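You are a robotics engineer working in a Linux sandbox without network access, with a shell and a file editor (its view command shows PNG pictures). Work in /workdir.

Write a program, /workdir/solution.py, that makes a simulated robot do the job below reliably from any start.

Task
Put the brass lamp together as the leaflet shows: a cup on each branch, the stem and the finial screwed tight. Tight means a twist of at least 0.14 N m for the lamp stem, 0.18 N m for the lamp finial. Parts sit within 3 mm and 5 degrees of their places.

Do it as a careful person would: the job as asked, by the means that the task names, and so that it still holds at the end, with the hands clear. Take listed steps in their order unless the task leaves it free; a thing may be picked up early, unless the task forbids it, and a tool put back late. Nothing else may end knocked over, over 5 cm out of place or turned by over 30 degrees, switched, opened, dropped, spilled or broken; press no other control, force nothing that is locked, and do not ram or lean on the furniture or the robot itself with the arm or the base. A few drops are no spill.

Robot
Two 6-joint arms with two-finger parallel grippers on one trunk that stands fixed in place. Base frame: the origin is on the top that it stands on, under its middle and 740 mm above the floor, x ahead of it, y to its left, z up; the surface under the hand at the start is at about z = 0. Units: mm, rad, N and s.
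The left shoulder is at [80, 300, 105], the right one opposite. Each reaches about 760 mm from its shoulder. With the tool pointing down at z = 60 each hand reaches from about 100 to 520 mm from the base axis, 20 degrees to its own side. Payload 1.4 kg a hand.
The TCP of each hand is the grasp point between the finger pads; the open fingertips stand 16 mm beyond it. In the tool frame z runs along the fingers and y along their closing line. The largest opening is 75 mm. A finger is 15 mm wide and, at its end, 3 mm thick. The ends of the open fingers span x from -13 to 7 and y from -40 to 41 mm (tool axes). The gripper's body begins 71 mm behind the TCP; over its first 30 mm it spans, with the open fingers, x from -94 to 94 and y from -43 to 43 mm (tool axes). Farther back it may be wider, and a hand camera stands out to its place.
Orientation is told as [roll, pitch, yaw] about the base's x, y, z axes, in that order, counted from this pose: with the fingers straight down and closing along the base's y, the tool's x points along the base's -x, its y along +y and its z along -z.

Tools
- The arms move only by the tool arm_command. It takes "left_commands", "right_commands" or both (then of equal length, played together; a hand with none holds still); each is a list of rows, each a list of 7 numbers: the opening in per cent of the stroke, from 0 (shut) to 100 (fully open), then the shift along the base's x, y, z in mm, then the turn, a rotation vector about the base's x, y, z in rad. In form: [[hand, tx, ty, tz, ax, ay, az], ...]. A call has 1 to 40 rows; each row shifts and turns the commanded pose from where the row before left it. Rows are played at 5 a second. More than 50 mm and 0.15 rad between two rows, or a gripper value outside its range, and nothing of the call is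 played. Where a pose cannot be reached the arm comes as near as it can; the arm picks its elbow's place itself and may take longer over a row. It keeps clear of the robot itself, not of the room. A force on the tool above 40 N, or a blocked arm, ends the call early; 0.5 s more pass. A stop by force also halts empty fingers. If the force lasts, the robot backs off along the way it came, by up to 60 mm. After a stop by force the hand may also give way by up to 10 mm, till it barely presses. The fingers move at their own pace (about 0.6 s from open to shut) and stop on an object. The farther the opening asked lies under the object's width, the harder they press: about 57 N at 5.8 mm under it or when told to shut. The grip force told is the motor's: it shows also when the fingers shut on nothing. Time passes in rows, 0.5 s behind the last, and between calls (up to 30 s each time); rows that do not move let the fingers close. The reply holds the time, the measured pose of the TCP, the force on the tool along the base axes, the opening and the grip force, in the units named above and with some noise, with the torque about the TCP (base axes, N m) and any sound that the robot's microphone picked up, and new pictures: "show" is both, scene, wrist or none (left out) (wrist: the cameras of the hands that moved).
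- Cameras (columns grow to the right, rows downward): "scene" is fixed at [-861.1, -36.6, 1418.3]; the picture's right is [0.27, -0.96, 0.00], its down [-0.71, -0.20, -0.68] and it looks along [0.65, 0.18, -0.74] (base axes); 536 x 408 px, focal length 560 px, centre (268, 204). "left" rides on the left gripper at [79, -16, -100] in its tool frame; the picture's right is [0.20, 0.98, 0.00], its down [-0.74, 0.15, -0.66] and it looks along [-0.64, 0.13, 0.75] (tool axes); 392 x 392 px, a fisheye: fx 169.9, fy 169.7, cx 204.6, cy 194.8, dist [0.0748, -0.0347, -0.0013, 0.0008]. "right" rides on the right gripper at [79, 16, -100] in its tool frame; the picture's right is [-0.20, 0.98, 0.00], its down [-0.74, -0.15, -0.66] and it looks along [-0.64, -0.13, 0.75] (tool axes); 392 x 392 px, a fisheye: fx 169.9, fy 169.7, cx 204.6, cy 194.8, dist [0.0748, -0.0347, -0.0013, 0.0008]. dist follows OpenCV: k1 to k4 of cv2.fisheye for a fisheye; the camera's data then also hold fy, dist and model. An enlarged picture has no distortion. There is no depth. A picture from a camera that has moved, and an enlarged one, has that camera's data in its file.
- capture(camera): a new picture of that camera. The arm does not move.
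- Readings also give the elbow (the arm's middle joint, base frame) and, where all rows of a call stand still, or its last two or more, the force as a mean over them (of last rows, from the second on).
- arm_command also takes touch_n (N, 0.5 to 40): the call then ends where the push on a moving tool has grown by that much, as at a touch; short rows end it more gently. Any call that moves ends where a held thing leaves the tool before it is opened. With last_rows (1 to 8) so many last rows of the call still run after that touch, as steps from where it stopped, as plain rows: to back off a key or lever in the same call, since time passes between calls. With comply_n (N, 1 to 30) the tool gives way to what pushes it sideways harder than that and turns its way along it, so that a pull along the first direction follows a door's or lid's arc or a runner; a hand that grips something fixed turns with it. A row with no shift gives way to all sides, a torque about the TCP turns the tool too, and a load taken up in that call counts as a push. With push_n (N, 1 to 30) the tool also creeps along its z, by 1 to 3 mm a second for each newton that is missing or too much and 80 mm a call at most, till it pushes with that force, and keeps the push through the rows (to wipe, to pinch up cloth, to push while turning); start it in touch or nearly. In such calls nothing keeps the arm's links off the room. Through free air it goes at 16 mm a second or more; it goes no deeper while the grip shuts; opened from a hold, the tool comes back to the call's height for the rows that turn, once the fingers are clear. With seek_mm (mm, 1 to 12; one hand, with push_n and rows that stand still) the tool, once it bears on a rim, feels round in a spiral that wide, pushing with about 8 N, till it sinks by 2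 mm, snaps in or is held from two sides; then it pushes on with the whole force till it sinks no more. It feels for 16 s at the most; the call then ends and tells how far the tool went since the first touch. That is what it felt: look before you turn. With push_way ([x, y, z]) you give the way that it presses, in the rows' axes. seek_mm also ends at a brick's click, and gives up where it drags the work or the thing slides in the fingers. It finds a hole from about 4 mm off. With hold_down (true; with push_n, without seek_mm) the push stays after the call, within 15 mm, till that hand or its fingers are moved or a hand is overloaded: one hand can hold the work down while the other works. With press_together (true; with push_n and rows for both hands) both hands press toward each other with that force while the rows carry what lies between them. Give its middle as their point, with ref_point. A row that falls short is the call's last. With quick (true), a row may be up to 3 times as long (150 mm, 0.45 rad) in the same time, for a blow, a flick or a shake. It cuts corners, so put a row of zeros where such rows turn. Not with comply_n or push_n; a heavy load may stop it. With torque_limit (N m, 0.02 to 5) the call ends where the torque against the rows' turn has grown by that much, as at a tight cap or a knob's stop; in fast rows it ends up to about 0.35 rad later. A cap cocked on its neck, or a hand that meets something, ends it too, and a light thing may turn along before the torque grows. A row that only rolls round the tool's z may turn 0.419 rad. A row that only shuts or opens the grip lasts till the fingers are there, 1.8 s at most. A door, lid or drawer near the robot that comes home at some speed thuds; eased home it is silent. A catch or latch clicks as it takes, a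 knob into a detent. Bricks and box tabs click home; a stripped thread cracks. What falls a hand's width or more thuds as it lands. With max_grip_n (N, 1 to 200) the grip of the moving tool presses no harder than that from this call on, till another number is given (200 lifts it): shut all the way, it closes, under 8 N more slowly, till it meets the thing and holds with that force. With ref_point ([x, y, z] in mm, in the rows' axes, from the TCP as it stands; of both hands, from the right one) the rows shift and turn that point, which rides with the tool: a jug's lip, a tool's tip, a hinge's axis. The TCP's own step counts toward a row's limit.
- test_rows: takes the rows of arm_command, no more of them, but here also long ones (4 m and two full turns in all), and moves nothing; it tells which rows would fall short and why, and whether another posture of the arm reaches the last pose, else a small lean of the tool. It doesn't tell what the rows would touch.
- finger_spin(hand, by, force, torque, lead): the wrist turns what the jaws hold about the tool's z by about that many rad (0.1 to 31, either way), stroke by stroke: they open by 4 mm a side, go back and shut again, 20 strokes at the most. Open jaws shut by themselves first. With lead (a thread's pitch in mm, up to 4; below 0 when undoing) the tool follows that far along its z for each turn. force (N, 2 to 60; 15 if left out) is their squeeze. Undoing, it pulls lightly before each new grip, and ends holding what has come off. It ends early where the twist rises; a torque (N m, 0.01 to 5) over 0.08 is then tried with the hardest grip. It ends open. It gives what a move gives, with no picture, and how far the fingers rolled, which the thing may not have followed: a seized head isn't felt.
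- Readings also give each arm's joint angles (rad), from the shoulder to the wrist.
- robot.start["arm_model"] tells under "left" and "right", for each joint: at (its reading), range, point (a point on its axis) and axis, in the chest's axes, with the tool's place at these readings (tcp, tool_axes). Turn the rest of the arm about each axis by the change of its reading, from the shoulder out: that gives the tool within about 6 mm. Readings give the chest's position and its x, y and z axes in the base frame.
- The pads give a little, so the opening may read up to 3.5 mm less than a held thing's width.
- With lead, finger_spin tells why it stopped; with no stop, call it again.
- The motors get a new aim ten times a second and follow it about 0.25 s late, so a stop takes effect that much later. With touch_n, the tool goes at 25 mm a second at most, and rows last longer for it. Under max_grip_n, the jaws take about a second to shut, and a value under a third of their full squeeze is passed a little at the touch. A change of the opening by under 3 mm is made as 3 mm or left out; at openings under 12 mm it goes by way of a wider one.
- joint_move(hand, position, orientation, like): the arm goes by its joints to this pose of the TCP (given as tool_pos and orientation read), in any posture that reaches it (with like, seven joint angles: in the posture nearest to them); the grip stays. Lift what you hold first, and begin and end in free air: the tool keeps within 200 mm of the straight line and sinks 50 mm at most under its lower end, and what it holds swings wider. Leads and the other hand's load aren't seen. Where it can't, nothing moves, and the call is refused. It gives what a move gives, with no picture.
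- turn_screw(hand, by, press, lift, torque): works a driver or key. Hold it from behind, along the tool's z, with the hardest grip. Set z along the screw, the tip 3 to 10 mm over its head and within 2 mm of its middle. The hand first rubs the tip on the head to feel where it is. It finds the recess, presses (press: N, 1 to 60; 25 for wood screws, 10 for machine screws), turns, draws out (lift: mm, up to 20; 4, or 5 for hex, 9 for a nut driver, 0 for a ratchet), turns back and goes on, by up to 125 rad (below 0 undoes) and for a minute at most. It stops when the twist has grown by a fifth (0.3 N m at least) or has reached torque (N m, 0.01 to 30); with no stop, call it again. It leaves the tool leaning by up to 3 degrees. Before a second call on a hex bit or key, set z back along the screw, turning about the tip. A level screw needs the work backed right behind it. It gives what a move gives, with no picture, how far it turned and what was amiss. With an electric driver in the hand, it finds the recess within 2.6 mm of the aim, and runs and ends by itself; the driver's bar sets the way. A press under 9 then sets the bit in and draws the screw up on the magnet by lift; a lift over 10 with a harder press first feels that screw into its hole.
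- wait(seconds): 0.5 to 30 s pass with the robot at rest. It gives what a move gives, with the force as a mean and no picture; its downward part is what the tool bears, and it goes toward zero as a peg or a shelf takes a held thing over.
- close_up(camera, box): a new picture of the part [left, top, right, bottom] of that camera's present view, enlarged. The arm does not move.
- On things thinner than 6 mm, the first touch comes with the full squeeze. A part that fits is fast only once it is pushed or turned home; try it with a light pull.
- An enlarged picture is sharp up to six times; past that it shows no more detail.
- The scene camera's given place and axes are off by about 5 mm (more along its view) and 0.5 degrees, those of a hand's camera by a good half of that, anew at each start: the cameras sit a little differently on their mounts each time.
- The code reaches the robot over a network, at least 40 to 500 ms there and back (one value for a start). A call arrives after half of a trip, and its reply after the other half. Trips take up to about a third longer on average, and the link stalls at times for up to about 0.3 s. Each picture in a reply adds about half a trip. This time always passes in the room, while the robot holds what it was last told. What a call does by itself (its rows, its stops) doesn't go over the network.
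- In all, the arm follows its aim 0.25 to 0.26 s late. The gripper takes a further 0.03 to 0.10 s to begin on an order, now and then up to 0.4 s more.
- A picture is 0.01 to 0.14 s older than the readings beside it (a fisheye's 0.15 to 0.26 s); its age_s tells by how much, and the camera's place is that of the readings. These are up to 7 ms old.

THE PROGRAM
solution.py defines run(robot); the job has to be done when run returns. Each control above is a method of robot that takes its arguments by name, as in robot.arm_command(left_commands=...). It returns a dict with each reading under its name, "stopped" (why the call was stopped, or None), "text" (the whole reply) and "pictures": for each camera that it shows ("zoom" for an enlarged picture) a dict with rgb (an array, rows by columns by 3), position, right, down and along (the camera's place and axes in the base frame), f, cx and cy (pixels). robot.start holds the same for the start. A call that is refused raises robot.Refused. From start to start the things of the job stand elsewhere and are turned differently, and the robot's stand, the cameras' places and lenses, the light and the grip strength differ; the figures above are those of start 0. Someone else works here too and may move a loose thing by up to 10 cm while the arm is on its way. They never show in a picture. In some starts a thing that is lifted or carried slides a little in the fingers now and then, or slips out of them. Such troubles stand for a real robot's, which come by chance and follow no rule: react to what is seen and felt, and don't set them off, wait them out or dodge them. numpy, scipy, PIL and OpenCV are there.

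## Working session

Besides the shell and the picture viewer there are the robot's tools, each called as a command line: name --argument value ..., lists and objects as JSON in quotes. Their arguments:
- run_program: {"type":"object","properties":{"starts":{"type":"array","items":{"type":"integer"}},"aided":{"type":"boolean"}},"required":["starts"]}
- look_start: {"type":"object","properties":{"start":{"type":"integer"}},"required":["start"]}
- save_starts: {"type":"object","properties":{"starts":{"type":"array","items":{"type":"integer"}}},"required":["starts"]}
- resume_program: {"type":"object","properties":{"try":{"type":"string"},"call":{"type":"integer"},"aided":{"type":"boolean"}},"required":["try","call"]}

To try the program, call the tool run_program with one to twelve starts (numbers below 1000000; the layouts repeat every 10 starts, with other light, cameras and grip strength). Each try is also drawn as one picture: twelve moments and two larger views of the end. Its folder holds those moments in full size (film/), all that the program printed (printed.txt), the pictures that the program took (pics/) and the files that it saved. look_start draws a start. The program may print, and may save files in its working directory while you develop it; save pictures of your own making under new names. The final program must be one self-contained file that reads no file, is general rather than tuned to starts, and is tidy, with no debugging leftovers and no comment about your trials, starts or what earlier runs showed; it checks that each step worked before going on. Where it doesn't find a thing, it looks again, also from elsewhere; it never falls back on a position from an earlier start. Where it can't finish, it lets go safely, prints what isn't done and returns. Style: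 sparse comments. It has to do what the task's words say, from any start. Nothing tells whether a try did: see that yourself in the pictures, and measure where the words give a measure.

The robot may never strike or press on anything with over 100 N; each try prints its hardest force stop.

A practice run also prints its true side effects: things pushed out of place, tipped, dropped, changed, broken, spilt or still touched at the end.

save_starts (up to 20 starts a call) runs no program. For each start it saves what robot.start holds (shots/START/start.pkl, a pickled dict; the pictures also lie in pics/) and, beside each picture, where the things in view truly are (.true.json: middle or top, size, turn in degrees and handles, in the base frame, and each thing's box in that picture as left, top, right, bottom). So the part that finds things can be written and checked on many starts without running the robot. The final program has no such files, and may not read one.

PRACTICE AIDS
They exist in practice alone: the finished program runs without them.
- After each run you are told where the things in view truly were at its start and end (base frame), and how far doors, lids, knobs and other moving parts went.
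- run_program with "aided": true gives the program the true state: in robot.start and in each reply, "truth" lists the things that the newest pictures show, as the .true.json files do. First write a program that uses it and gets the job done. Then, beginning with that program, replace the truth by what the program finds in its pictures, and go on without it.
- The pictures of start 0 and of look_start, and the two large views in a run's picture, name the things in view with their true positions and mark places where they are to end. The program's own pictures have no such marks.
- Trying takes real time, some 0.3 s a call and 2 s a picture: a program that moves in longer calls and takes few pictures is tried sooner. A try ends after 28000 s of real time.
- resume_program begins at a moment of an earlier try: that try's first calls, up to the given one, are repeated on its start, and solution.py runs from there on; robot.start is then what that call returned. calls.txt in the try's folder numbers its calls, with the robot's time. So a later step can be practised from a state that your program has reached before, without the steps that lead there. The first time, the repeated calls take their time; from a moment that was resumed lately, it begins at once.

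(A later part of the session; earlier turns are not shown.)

View /workdir/view/a.png

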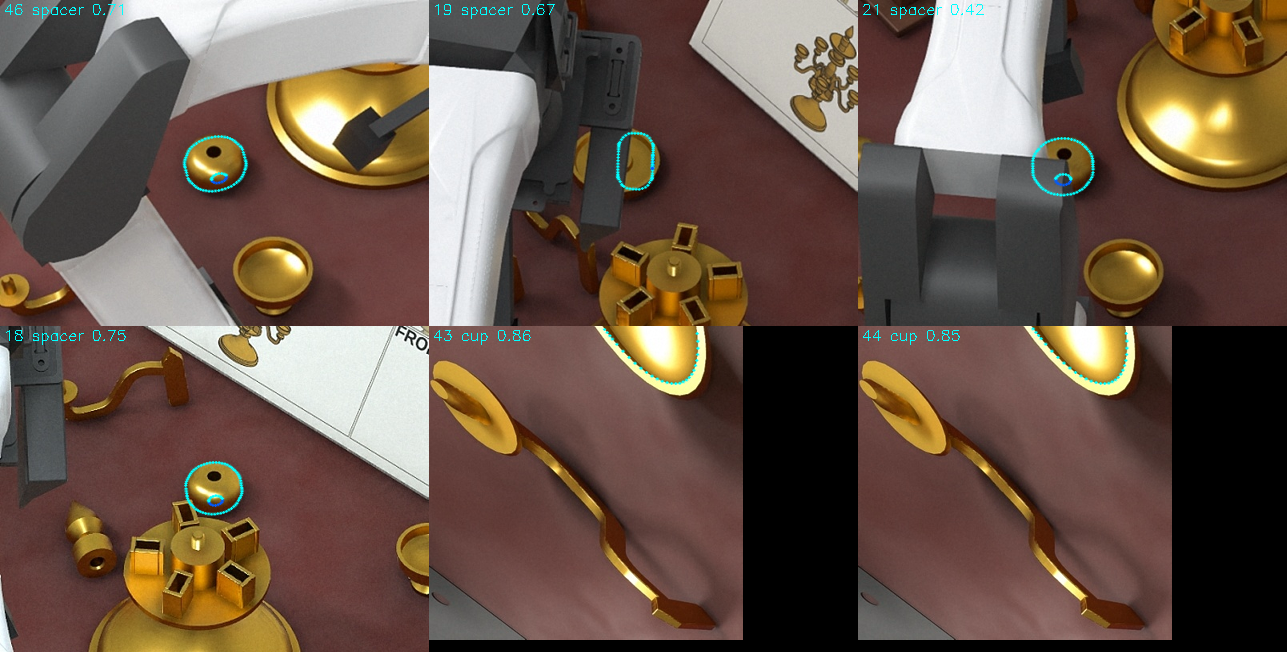

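```bash
cd /workdir/src; wc -l *; cat a_geom* b_parts* c_vision*
```

```text
   256 a_geom.py
    76 b_parts.py
   197 c_vision.py
   114 d_body.py
    80 e_belief.py
   179 f_arm.py
   283 g_world.py
   120 h_moves.py
   169 i_grasps.py
   265 j_handle.py
   203 k_plan.py
   384 l_find.py
   230 m_main.py
  2556 total
"""Assembles the brass lamp: branches, cups, stem, drip dish, spacer, bowl, finial."""
import cv2
import numpy as np
from scipy.optimize import least_squares, linear_sum_assignment
from scipy.sparse.csgraph import dijkstra
from scipy.spatial import ConvexHull, cKDTree
from scipy.spatial.distance import cdist
from scipy.spatial.transform import Rotation

DEG = np.pi / 180
EX, EY, EZ = np.eye(3)


# ---------------------------------------------------------------- poses

def rot(vector):
    return cv2.Rodrigues(np.asarray(vector, float))[0]


def rotvec(matrix):
    return Rotation.from_matrix(matrix[:3, :3]).as_rotvec()


def rx(a):
    c, s = np.cos(a), np.sin(a)
    return np.array([[1, 0, 0], [0, c, -s], [0, s, c]])


def ry(a):
    c, s = np.cos(a), np.sin(a)
    return np.array([[c, 0, s], [0, 1, 0], [-s, 0, c]])


def rz(a):
    c, s = np.cos(a), np.sin(a)
    return np.array([[c, -s, 0], [s, c, 0], [0, 0, 1]])


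def pose(R=None, p=(0, 0, 0)):
    T = np.eye(4)
    if R is not None:
        T[:3, :3] = R
    T[:3, 3] = p
    return T


def shift(x=0., y=0., z=0.):
    return pose(None, (x, y, z))


def inv(T):
    return pose(T[:3, :3].T, -T[:3, :3].T @ T[:3, 3])


def apply(T, points):
    return np.asarray(points, float) @ T[:3, :3].T + T[:3, 3]


def twist(d):
    return pose(rot(d[3:]), d[:3])


def untwist(T):
    return np.r_[T[:3, 3], rotvec(T)]


def skew(v):
    return np.array([[0, -v[2], v[1]], [v[2], 0, -v[0]], [-v[1], v[0], 0]])


def adjoint(T):
    R = T[:3, :3]
    return np.block([[R, skew(T[:3, 3]) @ R], [np.zeros((3, 3)), R]])


def spread(mm, degrees):
    """Covariance of a twist."""
    return np.diag(np.r_[np.broadcast_to(mm, 3), np.broadcast_to(degrees, 3) * DEG] ** 2)


def norm(v):
    return np.linalg.norm(v, axis=-1)


def unit(v):
    v = np.asarray(v, float)
    return v / np.maximum(norm(v), 1e-9)[..., None]


def wrap(a):
    return (a + np.pi) % (2 * np.pi) - np.pi


def angle(a, b):
    return np.arctan2(norm(np.cross(a, b)), np.dot(a, b))


def swing(a, b):
    """The least rotation that takes direction a to b."""
    return rot(unit(np.cross(a, b)) * angle(a, b))


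def heading(v):
    return np.arctan2(v[1], v[0])


# ---------------------------------------------------------------- shapes

SHARP = np.cos(32 * DEG)


class Lathe:
    """A turned solid; the profile (r, z) runs up its outside."""

    def __init__(self, profile, at=(0, 0, 0), step=2.):
        self.profile, self.at = np.array(profile, float), np.array(at, float)
        a, b = self.profile[:-1], self.profile[1:]
        self.normals = unit((b - a)[:, ::-1] * [1, -1])
        edges, flanks = [], []
        closed = np.allclose(a[0], b[-1])
        for k in range(0 if closed else 1, len(a)):
            r, z = a[k]
            if r > .5:
                t = np.linspace(0, 2 * np.pi, max(16, int(step ** -1 * 2 * np.pi * np.ceil(r - .3))), endpoint=False)
                out = np.c_[np.cos(t), np.sin(t), 0 * t]
                faces = [out * n[0] + EZ * n[1] for n in (self.normals[k - 1], self.normals[k])]
                edges.append(np.stack([out * r + EZ * z + self.at, np.cross(EZ, out), *faces], 1))
        for k in np.flatnonzero(np.abs(self.normals[:, 0]) > .05):
            n = max(1, int(round(norm(b[k] - a[k]) / step)))
            flanks += [np.r_[a[k] + (b[k] - a[k]) * (i + .5) / n, self.normals[k]] for i in range(n)]
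        self.edges, self.flanks = np.concatenate(edges), np.array(flanks)

    def outline(self, eye):
        """Points and normals where the line of sight grazes the flanks."""
        e = eye - self.at
        r, z, nr, nz = np.tile(self.flanks, (2, 1)).T
        c = (r - nz * (e[2] - z) / nr) / max(np.hypot(e[0], e[1]), 1e-6)
        t = heading(e) + np.arccos(np.clip(c, -1, 1)) * np.repeat([1, -1], len(self.flanks))
        points = np.c_[r * np.cos(t), r * np.sin(t), z] + self.at
        return points, np.c_[nr * np.cos(t), nr * np.sin(t), nz], np.abs(c) < 1

    def hides(self, eye, points):
        e, d = eye - self.at, points - eye
        (r0, z0), (r1, z1) = self.profile[:-1].T, self.profile[1:].T
        flat = np.abs(z1 - z0) < 1e-3
        dz = np.where(np.abs(d[:, 2:]) < 1e-9, 1e-9, d[:, 2:])
        A, B, C = (d[:, :2] ** 2).sum(1)[:, None], (d[:, :2] @ e[:2])[:, None], e[:2] @ e[:2]
        t = (z0[flat] - e[2]) / dz
        rr = A * t * t + 2 * B * t + C
        hit = ((t > 0) & (t < 1) & ((rr - r0[flat] ** 2) * (rr - r1[flat] ** 2) < 0)).any(1)
        r0, z0, r1, z1 = r0[~flat], z0[~flat], r1[~flat], z1[~flat]
        k = (r1 - r0) / (z1 - z0)
        u, v = r0 + k * (e[2] - z0), k * dz
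        a, b, c = A - v * v + 1e-12, B - u * v, C - u * u
        disc = b * b - a * c
        root = np.sqrt(np.maximum(disc, 0))
        for t in ((-b - root) / a, (-b + root) / a):
            z = e[2] + t * dz
            hit |= ((disc > 0) & (t > 0) & (t < 1) & ((z - z0) * (z - z1) < 0)).any(1)
        return hit

    def triangles(self):
        t = np.linspace(0, 2 * np.pi, 21)
        r, z = self.profile.T[:, :, None]
        grid = np.stack([r * np.cos(t), r * np.sin(t), z + 0 * t], -1) + self.at
        a, b, c, d = grid[:-1, :-1], grid[:-1, 1:], grid[1:, 1:], grid[1:, :-1]
        return np.concatenate([np.stack(f, -2).reshape(-1, 3, 3) for f in ((a, b, c), (a, c, d))])


class Block:
    """A solid with flat faces, given as convex pieces; loops are the outlines of its side faces."""

    def __init__(self, pieces, loops=(), width=0., T=np.eye(4), step=2.):
        faces, edges = [], []
        for piece in pieces:
            piece = np.array(piece, float)
            if piece.shape[1] == 2:
                piece = np.array([(x, y, z) for x, z in piece for y in (-width / 2, width / 2)])
            hull = ConvexHull(piece := apply(T, piece))
            for corners, plane in zip(piece[hull.simplices], hull.equations):
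                turn = np.cross(corners[1] - corners[0], corners[2] - corners[0]) @ plane[:3]
                faces.append(corners if turn > 0 else corners[::-1])
        for loop, w in loops:
            a = np.array([(x, 0, z) for x, z in loop], float)
            along = np.roll(a, -1, 0) - a
            normals = np.cross(EY, unit(along))
            for k in range(len(a)):
                lines = [(a[k] + side * w / 2 * EY, along[k], normals[k], side * EY) for side in (-1, 1)]
                lines.append((a[k] - w / 2 * EY, w * EY, normals[k - 1], normals[k]))
                for start, run, n1, n2 in lines:
                    n = max(1, int(round(norm(run) / step)))
                    edges += [(start + run * (i + .5) / n, unit(run), n1, n2) for i in range(n)]
        self.faces = np.array(faces)
        self.edges = np.array(edges).reshape(-1, 4, 3) @ T[:3, :3].T
        self.edges[:, 0] += T[:3, 3]

    def hides(self, eye, points):
        f = self.faces - eye
        n = np.cross(f[:, 1] - f[:, 0], f[:, 2] - f[:, 0])
        offset = (n * f[:, 0]).sum(1)
        f, n, offset = f[offset < 0], n[offset < 0], offset[offset < 0]
        d = points - eye
        hit = d @ n.T < offset
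        for k in range(3):
            hit &= d @ np.cross(f[:, k], f[:, k - 2]).T <= 0
        return hit.any(1)

    def triangles(self):
        return self.faces


class Shape:
    def __init__(self, *solids):
        self.solids = solids
        self.edges = np.concatenate([s.edges for s in solids])
        self.faces = np.concatenate([s.triangles() for s in solids])
        corners = self.faces.reshape(-1, 3)
        self.hull = corners[ConvexHull(corners).vertices]
        self.middle = (corners.min(0) + corners.max(0)) / 2
        self.radius = norm(corners - self.middle).max()

    def surface(self, gap):
        """Points on the surface, about gap apart."""
        a, b, c = self.faces.transpose(1, 0, 2)
        counts = np.ceil(np.max([norm(b - a), norm(c - b), norm(a - c)], 0) / gap * 1.5 + 1e-6).astype(int)
        points = []
        for n in np.unique(counts):
            weights = np.array([(i, j, n - i - j) for i in range(n + 1) for j in range(n + 1 - i)]) / n
            points.append((weights @ self.faces[counts == n]).reshape(-1, 3))
        points = np.vstack(points)
        points = points[np.argsort(-norm(points - self.middle))]
        return points[np.unique(np.round(points / gap), axis=0, return_index=True)[1]]

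    def hides(self, eye, points):
        hit = np.zeros(len(points), bool)
        d = unit(points - eye)
        near = np.flatnonzero(norm(np.cross(d, self.middle - eye)) < self.radius)
        for solid in self.solids:
            near = near[~hit[near]]
            hit[near] = solid.hides(eye, points[near])
        return hit

    def candidates(self, eye):
        """Edge points, the normals of their sight planes, outward directions, use and contour flags."""
        p, t, n1, n2 = self.edges.transpose(1, 0, 2)
        v = eye - p
        front1, front2 = (n1 * v).sum(1) > 0, (n2 * v).sum(1) > 0
        m, out = unit(np.cross(v, t)), unit(n1 + n2)
        m *= np.where((m * out).sum(1) < 0, -1, 1)[:, None]
        contour = front1 != front2
        rows = [(p, m, out, contour | (front1 & front2 & ((n1 * n2).sum(1) < SHARP)), contour)]
        for solid in self.solids:
            if isinstance(solid, Lathe):
                p, n, ok = solid.outline(eye)
                rows.append((p, n, n, ok, ok))
        return [np.concatenate(column) for column in zip(*rows)]
# ---------------------------------------------------------------- the parts (mm; z up as assembled)

def box(x0, x1, z0, z1):
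    return [(x0, z0), (x1, z0), (x1, z1), (x0, z1)]


DIM = dict(
    foot=[(0, 0), (66, 0), (66, 4.9), (60, 4.9), (60.5, 9), (56.8, 14.5), (39, 24.2), (25, 33), (15.1, 45), (11.5, 54.5),
          (18.9, 58.8), (18.9, 62.8), (12.1, 67), (12.1, 83), (44, 83), (44, 87), (16, 87), (16, 109), (3.55, 109),
          (3.55, 117.9), (2.8, 119), (0, 119)],
    socket=[30, 9.82, 6, 7.25, 3.3, 87, 106.55],
    tab=[(-4.9, 0), (4.9, 0), (6.85, 3.3), (6.85, 41.9), (0, 51.9), (-6.85, 41.9), (-6.85, 3.3)],
    lower=[(6.85, 31.7), (17.3, 35.1), (21.2, 35.6), (25.5, 34.4), (28.2, 32), (40.2, 14.1), (44.3, 10.6), (50.9, 8.2),
           (68.3, 8.2), (73.8, 10.6), (77.8, 14.7), (80, 19.8), (80, 30.9)],
    upper=[(6.85, 39.4), (15.8, 42.5), (21.6, 43.1), (28.9, 41.2), (34.1, 36.6), (46, 19), (48.3, 17.1), (52, 15.5),
           (66.8, 15.5), (70.3, 17.2), (71.8, 19), (72.6, 21), (72.6, 30.9)],
    thick=[5.6],
    peg=[(0, 30.9), (4.8, 30.9), (11, 35), (11, 37.1), (3.55, 37.1), (3.55, 46), (2, 49.2), (0, 49.2)],
    pegx=[76.3],
    cup=[(0, 14), (4, 14), (4, 0), (11.9, 0), (11.9, 2.9), (7.9, 7), (7.9, 11.1), (18.7, 17.8), (21.7, 22.7), (22.85, 31.9),
         (20.2, 31.9), (20.2, 24.1), (13, 20), (0, 18)],
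    dish=[(4.5, 0), (22, 0), (29.2, 1.8), (29.25, 10), (26.65, 10), (25.1, 7), (12.1, 7), (11.1, 10), (4.5, 10), (4.5, 0)],
    spacer=[(4.5, 0), (11, 0), (16, 3.08), (17.95, 7), (17.95, 15), (16, 18.92), (11, 22), (4.5, 22), (4.5, 0)],
    bowl=[(4.45, 0), (19.6, 0), (38, 4.2), (47.9, 13.1), (47.9, 16.1), (45.35, 16.1), (40, 11.4), (33, 7), (11, 4.2), (11, 22.1),
          (4.45, 22.1), (4.45, 0)],
    stem=[(0, 14), (4, 14), (4, 1.5), (5.5, 0), (16, 0), (16, 12.1), (9, 19.1), (14.5, 34.2), (14.5, 52.4), (7.8, 66.6),
          (13.9, 72.6), (13.9, 75.7), (3.6, 75.7), (3.6, 137.8), (2.8, 139.2), (0, 139.2)],
    can=[(0, 0), (28.5, 0), (28.5, 192), (26, 195), (0, 195)],
    finial=[(0, 12), (4, 12), (4, 1.5), (5.5, 0), (13, 0), (13, 14), (8.1, 17.7), (6.9, 22), (12.4, 30), (10.9, 38), (.9, 58), (0, 58)],
)


def build(name, D=DIM):
    if name == 'foot':
        x, a, b, c, d, z0, z1 = D['socket']
        solids = [Lathe(D['foot'], step=3.)]
        for k in range(5):
            T = pose(rz(k * 72 * DEG)) @ pose(rx(90 * DEG), (x, 0, (z0 + z1) / 2))
            walls = [box(-a, -c, -b, b), box(c, a, -b, b), box(-c, c, -b, -d), box(-c, c, d, b)]
            solids.append(Block(walls, [(box(-a, a, -b, b), z1 - z0), (box(-c, c, -d, d)[::-1], z1 - z0)], z1 - z0, T))
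        return Shape(*solids)
    if name == 'branch':
        tab, lower, upper, w = [list(map(tuple, D[k])) for k in ('tab', 'lower', 'upper')] + [D['thick'][0]]
        bar = [[lower[k], lower[k + 1], upper[k + 1], upper[k]] for k in range(len(lower) - 1)]
        loop = tab[:3] + lower + upper[::-1] + tab[3:]
        return Shape(Block([tab] + bar, [(loop, w)], w), Lathe(D['peg'], (D['pegx'][0], 0, 0), 1.5))
    if name == 'rack':
        bars = [(box(-105, 105, 0, 6), 110, 0), (box(-100, 100, 6, 14), 16, 31)]
        bars += [(box(x - 9, x + 9, 6, 26), 24, -32) for x in range(-84, 85, 42)]
        return Shape(*[Block([side], [(side, w)], w, shift(y=y), 4.) for side, w, y in bars])
    return Shape(Lathe(D[name]))


SHAPES = {name: build(name) for name in ('foot', 'branch', 'cup', 'dish', 'spacer', 'bowl', 'stem', 'finial', 'rack', 'can')}


def resting(kind, down):
    """The pose of a part on the table, on the face of its hull that lies this way from its centre of weight."""
    hull = SHAPES[kind].hull
    faces = ConvexHull(hull).equations
    normal = faces[np.argmax(faces[:, :3] @ down / -(faces[:, :3] @ CENTRES[kind] + faces[:, 3])), :3]
    if kind != 'branch':
        normal = np.array([np.hypot(*normal[:2]), 0, normal[2]])
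    R = swing(normal, -EZ) if normal[2] < .99 else rx(np.pi)
    return pose(R, np.r_[-(R @ SHAPES[kind].middle)[:2], -(hull @ R[2]).min()])


MASS = dict(branch=.05, cup=.12, dish=.12, spacer=.12, bowl=.28, stem=.37, finial=.13)
CENTRES = dict(foot=30 * EZ, branch=36 * EX + 25 * EZ, cup=17 * EZ, dish=4 * EZ, spacer=11 * EZ, bowl=8 * EZ,
               stem=40 * EZ, finial=20 * EZ, rack=4 * EZ, can=99 * EZ)
# how each part may lie about; the first way is upright
RESTS = {kind: [resting(kind, down) for down in (-EZ, *others)] for kind, others in dict(
    foot=[], branch=[EY, -EY], cup=[EZ, EX], dish=[EZ], spacer=[EX], bowl=[EZ], stem=[EX], finial=[EX], rack=[], can=[]).items()}
LEAN = np.array([150., 0, 266])
CAN_BERTH = Shape(Lathe([(0, 0), (54, 0), (54, 200), (0, 200)]))
LEAFLET = Shape(Block([[(0, 0), (150, 266), (170, 0)]], width=420))
# ---------------------------------------------------------------- pictures

class View:
    """A picture with its camera; T is the camera's pose as told."""

    def __init__(self, picture):
        self.rgb = np.ascontiguousarray(picture['rgb'])
        self.h, self.w = self.rgb.shape[:2]
        self.f, self.centre = picture['f'], np.array([picture['cx'], picture['cy']])
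        self.dist = picture.get('dist') if picture.get('model') == 'fisheye' else None
        u, _, v = np.linalg.svd(np.array([picture[k] for k in ('right', 'down', 'along')]).T)
        self.T = pose(u @ v, picture['position'])
        self._tensor, self._maps = None, {}

    def bend(self, t):
        return t * np.polyval([*self.dist[::-1], 1], t * t)

    def project(self, P):
        """Pixel indices of points given in the camera's frame."""
        if self.dist is None:
            xy = P[..., :2] / np.maximum(P[..., 2:], 1.)
        else:
            xy = unit(P[..., :2]) * self.bend(np.arctan2(norm(P[..., :2]), P[..., 2]))[..., None]
        return self.f * xy + self.centre - .5

    def rays(self, pixels):
        xy = (np.asarray(pixels, float) + .5 - self.centre) / self.f
        if self.dist is None:
            return unit(np.concatenate([xy, np.ones_like(xy[..., :1])], -1))
        grid = np.linspace(0, 1.4, 141)
        t = np.interp(norm(xy), self.bend(grid), grid)[..., None]
        return np.concatenate([unit(xy) * np.sin(t), np.cos(t)], -1)

    def inside(self, u, border=3):
        return (u > border).all(-1) & (u < [self.w - 1 - border, self.h - 1 - border]).all(-1)

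    def box_for(self, P, border):
        """The box whose enlargement shows the points P (camera frame)."""
        size = np.array([self.w, self.h])
        if self.dist is None:
            u = np.clip(self.project(P) + .5, 0, size)
            half = np.clip((np.ptp(u, axis=0) / size).max() * (.5 + border), 1 / 14, .5) * size
            middle = np.clip((u.min(0) + u.max(0)) / 2, half, size - half)
            return np.r_[middle - half, middle + half]
        xy = np.clip(P[:, :2] / np.maximum(P[:, 2:], 1.), -1.5, 1.5)
        middle = (xy.min(0) + xy.max(0)) / 2
        wanted = np.r_[middle, max(np.ptp(xy, axis=0).max() * (.5 + border), .17)]
        shape = np.array([(-1, -.3), (1, -.3), (-1, .3), (1, .3)])

        def miss(box):
            rays = self.rays(box[:2] + box[2] * shape - .5)
            corners = rays[:, :2] / rays[:, 2:]
            return np.r_[(corners.min(0) + corners.max(0)) / 2, np.ptp(corners, axis=0).max() / 2] - wanted

        box = least_squares(miss, np.r_[self.project(np.r_[middle, 1.]), 20.], bounds=([0, 0, 10], [*size, 190])).x
        return np.clip(box[:2] + box[2] * shape[[0, 3]], 0, size).ravel()

    def tensor(self):
        """Colour gradient tensor, relative to the local brightness."""
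        if self._tensor is None:
            image = cv2.GaussianBlur(self.rgb.astype(np.float32), (0, 0), .8)
            level = cv2.GaussianBlur(image.mean(2), (0, 0), 8) + 40
            gx, gy = (cv2.Scharr(image, -1, *d) / (32 * level[..., None]) for d in ((1, 0), (0, 1)))
            self._tensor = np.dstack([(gx * gx).sum(2), (gx * gy).sum(2), (gy * gy).sum(2)])
        return self._tensor

    def edge_maps(self, scale):
        """Edge strength in eight directions, on a grid coarser by scale."""
        if scale not in self._maps:
            xx, xy, yy = self.tensor().transpose(2, 0, 1)
            size = np.sqrt(xx + yy)
            sharp = np.maximum(size - .7 * cv2.GaussianBlur(size, (0, 0), 2.5) - .01, 0)
            strength, direction = sharp / (sharp + .03), np.arctan2(2 * xy, xx - yy)
            maps = []
            for k in range(8):
                m = strength * np.maximum(np.cos(direction - k * np.pi / 4), 0) ** 2
                m = cv2.dilate(m.astype(np.float32), np.ones((scale | 1, scale | 1), np.uint8))
                m = cv2.GaussianBlur(m, (0, 0), .6 * scale)[::scale, ::scale]
                maps.append(m - .5 * cv2.blur(m, (9, 9)))
            self._maps[scale] = np.array(maps)
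        return self._maps[scale]

    def peaks(self, u, n, reach):
        """Offsets and strengths of the edges met along the normals n from the pixels u."""
        steps = np.arange(-reach - 1, reach + 2, dtype=np.float32)
        t = n[:, ::-1] * [-1, 1]
        tensor = 0
        for side in (-1.5, 0, 1.5):
            at = ((u + side * t)[:, None] + steps[:, None] * n[:, None]).astype(np.float32)
            tensor = tensor + cv2.remap(self.tensor(), at, None, cv2.INTER_LINEAR) / 3
        c2, s2 = (n[:, :1] ** 2 - n[:, 1:] ** 2), 2 * n[:, :1] * n[:, 1:]
        g = np.sqrt(np.maximum((tensor[..., 0] - tensor[..., 2]) * c2 + 2 * tensor[..., 1] * s2, 0))
        a, b, c = g[:, :-2], g[:, 1:-1], g[:, 2:]
        curve = np.maximum(2 * b - a - c, 1e-9)
        offsets = steps[1:-1] + np.clip((c - a) / (2 * curve), -.5, .5)
        size = np.maximum(np.minimum(b, 5 * curve) - .015, 0)
        strength = np.where((b >= a) & (b > c), size / (size + .05), 0)
        best = np.argsort(-strength, 1)[:, :5]
        return np.take_along_axis(offsets, best, 1), np.take_along_axis(strength, best, 1)


def visible_edges(view, shape, T, others=()):
    """The edges of a shape at pose T (camera frame) that neither it nor the others hide."""
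    eye = inv(T)[:3, 3]
    p, m, out, use, contour = shape.candidates(eye)
    P = apply(T, p)
    index = np.flatnonzero(use & (P[:, 2] > 15) & view.inside(view.project(P)))
    probe = p[index] + .25 * out[index] + .4 * unit(eye - p[index])
    seen = ~shape.hides(eye, probe)
    for other, S in others:
        back = inv(S)
        seen[seen] = ~other.hides(back[:3, 3], apply(back @ T, probe[seen]))
    index = index[seen]
    return p[index], m[index], contour[index], index


def linearise(view, T, p, m):
    """Pixels, image normals and the pixel shift along them for a twist of the shape."""
    P, M = apply(T, p), m @ T[:3, :3].T
    gain = view.f / (P[:, 2] * norm(M[:, :2]))
    return view.project(P), unit(M[:, :2]), np.c_[m, np.cross(p, m)] * gain[:, None]


def slide(view, u, n, reach, scale):
    """Edge score for each shift of the pixels u within reach, and the grid's half width."""
    maps = view.edge_maps(scale)
    r = int(np.ceil(reach / scale))
    padded = np.pad(maps, ((0, 0), (r, r + 1), (r, r + 1)))
    channel = np.round(np.arctan2(n[:, 1], n[:, 0]) / (np.pi / 8)).astype(int) % 8
    score = np.zeros((2 * r + 1, 2 * r + 1), np.float32)
    for k, (x, y) in zip(channel, np.round(u / scale).astype(int)):
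        score += padded[k, y:y + 2 * r + 1, x:x + 2 * r + 1]
    return score / max(len(u), 1), r


class Fit:
    """A shape's pose in the camera's frame, the information on its twist, and the share of edges found."""

    def __init__(self, T, info=np.zeros((6, 6)), quality=0., count=0):
        self.T, self.info, self.quality, self.count = T, info, quality, count


def refine(view, shape, T, prior, cov, others=(), widths=(3., 2., 1.3, .9, .7)):
    stiffness = np.linalg.inv(cov)
    for width in widths:
        p, m, contour, _ = visible_edges(view, shape, T, others)
        if len(p) < 12:
            return Fit(T)
        u, n, J = linearise(view, T, p, m)
        offsets, strength = view.peaks(u, n, int(3 * width + 2))
        share = np.where(contour, 1., .6)
        away, d = untwist(inv(prior) @ T), np.zeros(6)
        for _ in range(6):
            w = strength * np.exp(-.5 * ((offsets - (J @ d)[:, None]) / width) ** 2)
            total = w.sum(1)
            weight = share * total / (total + .25) / (3 * width ** 2)
            info = J.T @ (J * weight[:, None])
            pull = J.T @ (weight * (w * offsets).sum(1) / (total + 1e-9))
            d = np.linalg.solve(info + stiffness, pull - stiffness @ away)
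        T = T @ twist(d)
    found = w.max(1) / (w.max(1) + .15)
    return Fit(T, info, (share * found).sum() / share.sum(), len(p))


def fit(view, shape, prior, cov, others=(), tries=3, fan=True):
    """Fits a shape near its prior pose (camera frame): a search over turns and shifts, then all six freedoms."""
    p, m, _, _ = visible_edges(view, shape, prior, others)
    if len(p) < 12:
        return Fit(prior)
    u, n, J = linearise(view, prior, p, m)
    centre = p.mean(0)
    P = apply(prior, centre)
    lever = prior[:3, :3] @ np.c_[np.eye(3), -skew(centre)]
    G = view.f / P[2] * np.c_[np.eye(2), -P[:2] / P[2]] @ lever
    S = G @ cov @ G.T
    gain = cov @ G.T @ np.linalg.inv(S)
    rest = cov - gain @ G @ cov
    blur = np.sqrt(((J @ rest) * J).sum(1).mean())
    if fan and blur > 7:
        size, axes = np.linalg.eigh(rest)
        root = axes * np.sqrt(np.maximum(size, 0))
        widest = root @ np.linalg.svd(J @ root, full_matrices=False)[2][0]
        fits = [fit(view, shape, prior @ twist(k * widest), cov - .85 * np.outer(widest, widest), others, 2, False)
                for k in (0, -.7, .7, -1.5, 1.5)]
        return max(fits, key=lambda f: f.quality * f.count ** .2)
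    reach = min(3 * np.sqrt(np.linalg.eigvalsh(S).max()), 150) + 2
    scale = int(np.clip(max(blur, reach / 30), 1, 4))
    pick = slice(None, None, 1 + len(u) // 500)
    score, r = slide(view, u[pick], n[pick], reach, scale)
    grid = np.dstack(np.meshgrid(*[np.arange(-r, r + 1) * scale] * 2))
    score = score * np.exp(-.02 * ((grid @ np.linalg.inv(S + 4 * np.eye(2))) * grid).sum(2))
    tops = (score >= cv2.dilate(score, np.ones((5, 5), np.uint8))) & (score >= .7 * score.max())
    starts = grid[tops][np.argsort(-score[tops])[:tries]]
    first = float(np.clip(blur, 1.5, 6))
    widths = [w for w in (6., 4., 2.8, 2.) if w < first * 1.3] + [1.4, 1., .7]
    fits = [refine(view, shape, prior @ twist(gain @ s), prior, cov, others, widths) for s in starts]
    return max(fits, key=lambda f: f.quality, default=Fit(prior))
```

```bash
cd /workdir/src; cat d_body* e_belief* f_arm*
```

```text
# ---------------------------------------------------------------- the robot's build

SIDES = {'left': 1, 'right': -1}
DOWN = np.diag([-1., 1., -1.])
LOW = np.array([-2.583, -1.536, .53, -1.536, .33, -2.059])
HIGH = np.array([2.583, 2.059, 3.054, 1.536, 2.81, 2.059])
AXES = (2, 1, 1, 1, 0, 2)
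ZEROS = np.array([0, 0, 1, 1, 1, 0]) * np.pi / 2
LINKS = np.array([(0, 0, 0), (20, 0, 0), (0, 0, 264), (245, 0, 60), (0, 0, -74), (0, 0, 0)])
TOOL = pose(DOWN, (-44, 0, -166.3))
STROKE = 75.


def chain(base, q):
    """The frames of the six links and the tool, for any array of joint angles."""
    q = np.asarray(q, float) - ZEROS
    c, s, T, frames = np.cos(q), np.sin(q), base, []
    for k, axis in enumerate(AXES):
        step = np.zeros(q.shape[:-1] + (4, 4))
        i, j = (axis + 1) % 3, (axis + 2) % 3
        step[..., axis, axis] = step[..., 3, 3] = 1
        step[..., i, i] = step[..., j, j] = c[..., k]
        step[..., j, i], step[..., i, j], step[..., :3, 3] = s[..., k], -s[..., k], LINKS[k]
        frames.append(T := T @ step)
    return np.stack(frames + [T @ TOOL], -3)


def joint_axes(frames):
    return np.stack([frames[..., k, :3, axis] for k, axis in enumerate(AXES)], -2)


def joint_steps(frames):
    """The turns of the joints that shift the tool by a millimetre along x, y and z."""
    axes = joint_axes(frames)
    J = np.concatenate([np.cross(axes, frames[..., 6:, :3, 3] - frames[..., :6, :3, 3]) / 1000, axes], -1)
    return np.linalg.solve(J @ np.swapaxes(J, -1, -2) + .015 ** 2 * np.eye(6), J[..., :3]) / 1000


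def solve(base, T):
    """Joint angles for any array of tool poses; nan where out of reach."""
    W = inv(base) @ T @ inv(TOOL)
    x, y, z = np.moveaxis(W[..., :3, 3], -1, 0)
    turn = np.arctan2(y, x)
    c, s = np.cos(turn)[..., None], np.sin(turn)[..., None]
    ahead, aside = c * W[..., 0, :3] + s * W[..., 1, :3], c * W[..., 1, :3] - s * W[..., 0, :3]
    pitch = np.arctan2(ahead[..., 2], W[..., 2, 2])
    u, v = np.hypot(x, y) - 20 + 74 * np.sin(pitch), z + 74 * np.cos(pitch)
    forearm = np.hypot(245, 60)
    k = (u * u + v * v - 264 ** 2 - forearm ** 2) / (2 * 264 * forearm)
    bend = np.arccos(np.where(np.abs(k) < 1, k, np.nan))
    q1 = np.arctan2(u, v) - np.arctan2(forearm * np.sin(bend), 264 + forearm * k)
    q2 = bend + np.arctan2(60, 245)
    return np.stack([turn, q1, q2, pitch + np.pi - q1 - q2, np.arccos(np.clip(aside[..., 2], -1, 1)),
                     np.arctan2(aside[..., 0], aside[..., 1])], -1)


def leeway(q):
    """How far the joints are from their stops."""
    return np.nan_to_num(np.minimum(q - LOW, HIGH - q).min(-1), nan=-9)


def beads(a, b, radius, gap=None):
    """A row of balls (x, y, z, radius) from a to b."""
    n = int(np.ceil(norm(np.subtract(b, a)) / (gap or radius))) + 1
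    return np.c_[np.linspace(a, b, n), np.full(n, radius)]


def finger_balls():
    rows = []
    for z in (14.5, 12, 9, 5.5, 1.5, -3, -8, -14, -21, -29, -38, -50):
        r = np.interp(z, (-52, -10, 16), (10.5, 3.3, 1.5))
        back = np.interp(z, (-50, -40, -28, -10, 4), (-92, -53, -37, -20, -7.3))
        y = .04 * (16 - z) + r
        rows.append(beads((7.3 - r, y, z), (min(back + r, 7.3 - r), y, z), r, 1.5 * r + .5))
    return np.vstack(rows)


FINGER = finger_balls()
PALM = np.vstack([beads((-84, y, -71), (-2, y, -71), 12, 14) for y in (-30, -15, 0, 15, 30)]
                 + [beads((-44, 0, -100), (-44, 0, -165), 32, 22), beads((-80, -10, -92), (-80, 10, -92), 16)])
LIMBS = {0: beads((0, 0, -90), (12, 0, 0), 45, 30),
         1: np.vstack([beads((0, 0, 50), (0, 0, 220), 35, 28), beads((0, -14, 264), (0, 14, 264), 44)]),
         2: np.vstack([beads((20, 0, 55), (190, 0, 60), 34, 28), beads((245, -10, 60), (245, 10, 60), 38)]),
         3: np.vstack([beads((50, 0, -74), (66, 0, -74), 37), beads((20, 0, -25), (50, 0, -45), 30)])}
PLINTH = beads((0, -77, -68), (0, 77, -68), 40, 20)
MAST = np.vstack([beads((0, 0, 10), (-5, 0, 50), 56), beads((-5, 0, 85), (-155, 0, 560), 30, 24), beads((-155, 0, 560), (-155, 0, 720), 40)])


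def hand_balls(opening, eye):
    """The fingers, the palm and the camera on its stalk, in the tool's frame."""
    finger = FINGER + [0, opening / 2, 0, 0]
    stalk = np.array([-10, 0, -114, 8]) + np.arange(9)[:, None] / 8 * np.r_[eye + [16, 0, 107], 0]
    stalk[-1, 3] = 17
    return np.vstack([finger, finger * [1, -1, 1, 1], PALM, stalk])


def moved(T, balls):
    """Balls carried by any array of poses."""
    centres = balls[:, :3] @ np.swapaxes(T[..., :3, :3], -1, -2) + T[..., None, :3, 3]
    return np.concatenate([centres, np.broadcast_to(balls[:, 3:], centres.shape[:-1] + (1,))], -1)


class Balls:
    """Balls as something that blocks the view."""

    def __init__(self, balls):
        self.balls = balls

    def hides(self, eye, points):
        c, d = self.balls[:, :3] - eye, points - eye
        length = norm(d)[:, None]
        along = np.clip(unit(d) @ c.T, 0, length)
        miss = (c * c).sum(1) - 2 * along * (unit(d) @ c.T) + along ** 2
        return ((miss < self.balls[:, 3] ** 2) & (along < length) & (norm(c) > self.balls[:, 3] + 12)).any(1)
# ---------------------------------------------------------------- what is believed about poses

class Belief:
    """One Kalman filter over the poses of things, of the cameras and the arms' errors."""

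    def __init__(self):
        self.P, self.members = np.zeros((0, 0)), []

    def add(self, member, cov):
        n = len(self.P)
        self.members.append(member)
        self.P = np.pad(self.P, (0, len(cov)))
        self.P[n:, n:] = cov
        return slice(n, len(self.P))

    def relative(self, a, b):
        """The pose of b in a (None: the table's frame) and its Jacobian."""
        if a is None:
            return b.T, adjoint(inv(b.T)) @ b.jacobian()
        return inv(a.T) @ b.T, adjoint(inv(b.T)) @ (b.jacobian() - a.jacobian())

    def expect(self, a, b):
        T, H = self.relative(a, b)
        return T, H @ self.P @ H.T

    def absorb(self, a, b, best, info, noise):
        """Takes in a fit whose most likely pose, under the expectation widened by noise, is best."""
        total = np.zeros(len(self.P))
        for _ in range(3):
            T, H = self.relative(a, b)
            S = H @ self.P @ H.T + noise
            K = self.P @ H.T @ np.linalg.inv(S)
            step = K @ (untwist(inv(T) @ best) + H @ total) - total
            total += step
            for member in self.members:
                member.nudge(step[member.index])
        self.P -= K @ (S - np.linalg.inv(np.linalg.inv(S) + info)) @ K.T
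        self.P = (self.P + self.P.T) / 2

    def measure(self, a, b, seen, info):
        noise = spread(.02, .02)
        T, S = self.expect(a, b)
        d = np.linalg.solve(np.linalg.inv(S + noise) + info, info @ untwist(inv(T) @ seen))
        self.absorb(a, b, T @ twist(d), info, noise)


class Frame:
    """An uncertain pose, fixed to a parent frame or to the table."""

    def __init__(self, belief, parent, local, cov):
        self.belief, self.parent, self.local = belief, parent, local
        self.index = belief.add(self, cov)

    @property
    def T(self):
        return self.parent.T @ self.local if self.parent else self.local

    def nudge(self, d):
        self.local = self.local @ twist(d)

    def jacobian(self):
        J = self.parent.jacobian() if self.parent else np.zeros((6, len(self.belief.P)))
        J[:, self.index] += adjoint(self.T)
        return J

    def loosen(self, cov):
        self.belief.P[self.index, self.index] += cov

    def reset(self, parent, local, cov):
        self.parent, self.local = parent, local
        self.belief.P[self.index] = self.belief.P[:, self.index] = 0
        self.loosen(cov)

    def attach(self, parent, cov):
        """Stays where it is, but rides on parent from now on."""
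        self.local, H = self.belief.relative(parent, self)
        self.parent, P = parent, self.belief.P
        P[self.index] = H @ P
        P[:, self.index] = P @ H.T
        self.loosen(cov)
# ---------------------------------------------------------------- an arm

WANDER = np.array([.07, .06, .06, .1, .1, .1]) * DEG


class Arm:
    """Readings, commands and the errors between the read and the true pose of one arm."""

    def __init__(self, robot, belief, side):
        self.robot, self.belief, self.side = robot, belief, side
        self.told_base = shift(60, 300 * SIDES[side], 105)
        self.base = Frame(belief, None, self.told_base, spread(2, (.5, 1.1, .4)))
        # joint offsets, their give under load, a shift of the tool, and offsets that change with each move
        self.errors = np.zeros(21)
        self.errors[9:11] = .5 * DEG
        sizes = np.r_[.4, .6, .6, 3.5, 2, 2.5, 0, .25, .2, .3, .35, .2] * DEG
        self.index = belief.add(self, np.diag(np.r_[sizes, 11, 6, 5, WANDER] ** 2))
        self.q, self.held, self.load, self.calibrated = None, None, 0., False
        self.note(robot.start)
        self.aim, self.opening = self.read.copy(), self.width
        self.view = View(robot.start['pictures'][side])
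        self.mount = inv(self.read) @ self.view.T
        self.camera = Frame(belief, self, self.mount, spread(2.5, .4))

    def nudge(self, d):
        self.errors += d

    def weight(self, frames):
        """The torque of the hand's weight and its load about each joint (N m)."""
        mass = np.array([-44, 0, -90, 1.]) + self.load * np.array([0, 0, 0, 1])
        lever = frames[..., 6:, :3, :] @ mass - mass[3] * frames[..., :6, :3, 3]
        return (np.cross(lever, [0, 0, -.01]) * joint_axes(frames)).sum(-1)

    def loosen(self, factor):
        part = slice(self.index.stop - 6, self.index.stop)
        self.belief.P[part, part] += factor * np.diag(WANDER ** 2)

    def offsets(self, q):
        e, frames = self.errors, chain(self.told_base, q)
        return e[:6] + e[6:12] * self.weight(frames) + joint_steps(frames) @ e[12:15] + e[15:]

    def lagging(self, q):
        """How many rows the joints need to follow each step of a list of readings."""
        steps = joint_steps(chain(self.told_base, q)) @ self.errors[12:15]
        return np.nan_to_num(np.abs(np.diff(steps, axis=0)).max(1)) / .02

    def frames(self, q):
        """The true frames of the links at the joint readings q."""
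        return chain(self.base.T, q + self.offsets(q))

    def joints(self, T, rounds=1):
        """The joint readings at which the tool truly has the pose T."""
        aim = shift(*-self.errors[12:15]) @ T
        for _ in range(rounds):
            q = solve(self.base.T, aim) - self.errors[:6]
            aim = T @ np.linalg.inv(self.frames(q)[..., 6, :, :]) @ aim
        bent = solve(self.base.T, T)[..., 2:3] > .36
        return np.where(bent, solve(self.base.T, aim) - self.errors[:6], np.nan)

    @property
    def T(self):
        return self.frames(self.q)[6]

    def jacobian(self):
        frames, told = self.frames(self.q), chain(self.told_base, self.q)
        screws = np.c_[np.cross(frames[:6, :3, 3], joint_axes(frames)), joint_axes(frames)].T
        J = self.base.jacobian()
        J[:, self.index] = np.c_[screws, screws * self.weight(told), screws @ joint_steps(told), screws]
        return J

    def balls(self, q, opening):
        """The hand and the links as balls, for any array of joint readings."""
        frames = self.frames(q)
        hand = moved(frames[..., 6, :, :], hand_balls(opening, self.mount[:3, 3]))
        return np.concatenate([hand] + [moved(frames[..., k, :, :], b) for k, b in LIMBS.items()], -2)

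    def set_read(self, T):
        q = solve(self.told_base, T)
        if np.isnan(q).any():
            return
        if self.q is not None:
            travel = np.abs(q - self.q)
            keep = np.exp(-travel / .3 - norm(travel) / 2)
            P, part = self.belief.P, slice(self.index.stop - 6, self.index.stop)
            self.errors[15:] *= keep
            P[part] *= keep[:, None]
            P[:, part] *= keep
            P[part, part] += np.diag(WANDER ** 2 * (1 - keep ** 2))
        self.read, self.q = T, q

    def note(self, reply):
        reading = {key[len(self.side) + 1:]: value for key, value in reply.items() if key.startswith(self.side + '_')}
        self.set_read(pose(Rotation.from_euler('xyz', reading['orientation']).as_matrix() @ DOWN, reading['tool_pos']))
        self.width, self.squeeze = reading['grip_width'], reading['gripper_force']
        self.force = np.array(reading.get('mean force', reading['contact_force']))
        self.torque = np.array(reading['wrist_torque'])

    def rows(self, poses, openings=None):
        """The argument that commands these read poses, a row each."""
        per_cent = np.clip(100 * np.broadcast_to(openings or self.opening, len(poses)) / STROKE, 0, 100)
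        return {self.side + '_commands': [np.r_[hand, b[:3, 3] - a[:3, 3], rotvec(b[:3, :3] @ a[:3, :3].T)].tolist()
                                          for hand, a, b in zip(per_cent, [self.aim] + poses, poses)]}

    def send(self, poses, openings=None, **options):
        reply = self.robot.arm_command(**self.rows(poses, openings), **options)
        self.note(reply)
        stopped = reply['stopped'] or next((key for key in reply if 'out of reach' in key), None)
        self.aim = self.read.copy() if stopped else poses[-1]
        return stopped

    def accepts(self, poses):
        """Tells whether the robot would go all the way through these read poses."""
        some = poses[::-1][::1 + len(poses) // 38][::-1]
        return not any('fall short' in key for key in self.robot.test_rows(**self.rows(some)))

    def play(self, poses, rest=0, trust=.5, **options):
        """Commands the read poses, a row each; tells why the call was stopped, if it was."""
        poses = poses + poses[-1:] * rest
        for first in range(0, len(poses), 40):
            if stopped := self.send(poses[first:first + 40], **options):
                return stopped
        lag = untwist(inv(self.aim) @ self.read)
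        self.aim = self.aim @ twist(lag * trust * np.repeat([1, .5], 3))

    def paced(self, start, goal, mm):
        """The read poses of a straight joint move, a row each, easing in and out."""
        dense = densify(np.array([start, goal]), .01)
        T = chain(self.told_base, dense)[:, 6]
        turn = norm(Rotation.from_matrix(T[1:, :3, :3] @ T[:-1, :3, :3].transpose(0, 2, 1)).as_rotvec())
        cost = np.max([norm(np.diff(T[:, :3, 3], axis=0)) / mm, turn / .12, np.abs(np.diff(dense, axis=0)).max(1) / .15,
                       self.lagging(dense)], 0)
        length = np.r_[0, np.cumsum(cost + 1e-9)]
        ramp = np.arange(1, int(length[-1]) + 3.)
        pace = np.minimum(1, .4 * np.minimum(ramp, ramp[::-1]))
        while pace.sum() < length[-1]:
            pace = np.insert(pace, len(pace) // 2, 1.)
        share = np.interp(np.cumsum(pace) / pace.sum() * length[-1], length, np.linspace(0, 1, len(dense)))
        return list(chain(self.told_base, start + share[:, None] * (goal - start))[:, 6])

    def course(self, path):
        """The read poses that lead through a list of joint readings."""
        start = solve(self.told_base, self.aim)
        path = [self.q if np.isnan(start).any() else start, *path]
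        return [T for a, b in zip(path, path[1:]) for T in self.paced(a, b, 26 if self.held else 40)]

    def glide(self, *goals, mm=8., rad=.05, **options):
        """Moves the tool along straight lines through true poses."""
        q = self.joints(np.array(goals), 3)
        if leeway(q).min() < -.025:
            return 'out of reach'
        poses = [self.aim]
        for goal, rows in zip(chain(self.told_base, q)[:, 6], self.lagging(np.vstack([self.q, q]))):
            start = poses[-1]
            d = untwist(inv(start) @ goal)
            n = int(np.ceil(max(norm(d[:3]) / mm, norm(d[3:]) / rad, rows, 1e-3)))
            poses += [start @ twist(d * k / n) for k in range(1, n + 1)]
        return self.play(poses[1:], **options)

    def open(self, opening):
        self.opening = min(opening, STROKE)
        self.send([self.aim] * 3)

    def shut(self, width):
        """Closes gently on something of this width, then grips; tells whether it is there."""
        self.opening = 0
        self.send([self.aim] * 5, [width + 4, max(width - 2.5, 0), 0, 0, 0])
        trace('gripped', width, self.width, self.squeeze)
        return max(width - 6, 1.5) < self.width < width + 4

    def hold(self, thing):
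        self.held, self.load, self.held_width = thing, MASS[thing.kind] if thing else 0., self.width

    def still_holds(self):
        return self.width > max(1.5, .4 * self.held_width)


def densify(path, step):
    counts = np.ceil(np.abs(np.diff(path, axis=0)).max(1) / step + 1e-9).astype(int)
    return np.vstack([path[:1]] + [np.linspace(a, b, n + 1)[1:] for a, b, n in zip(path, path[1:], counts)])
```

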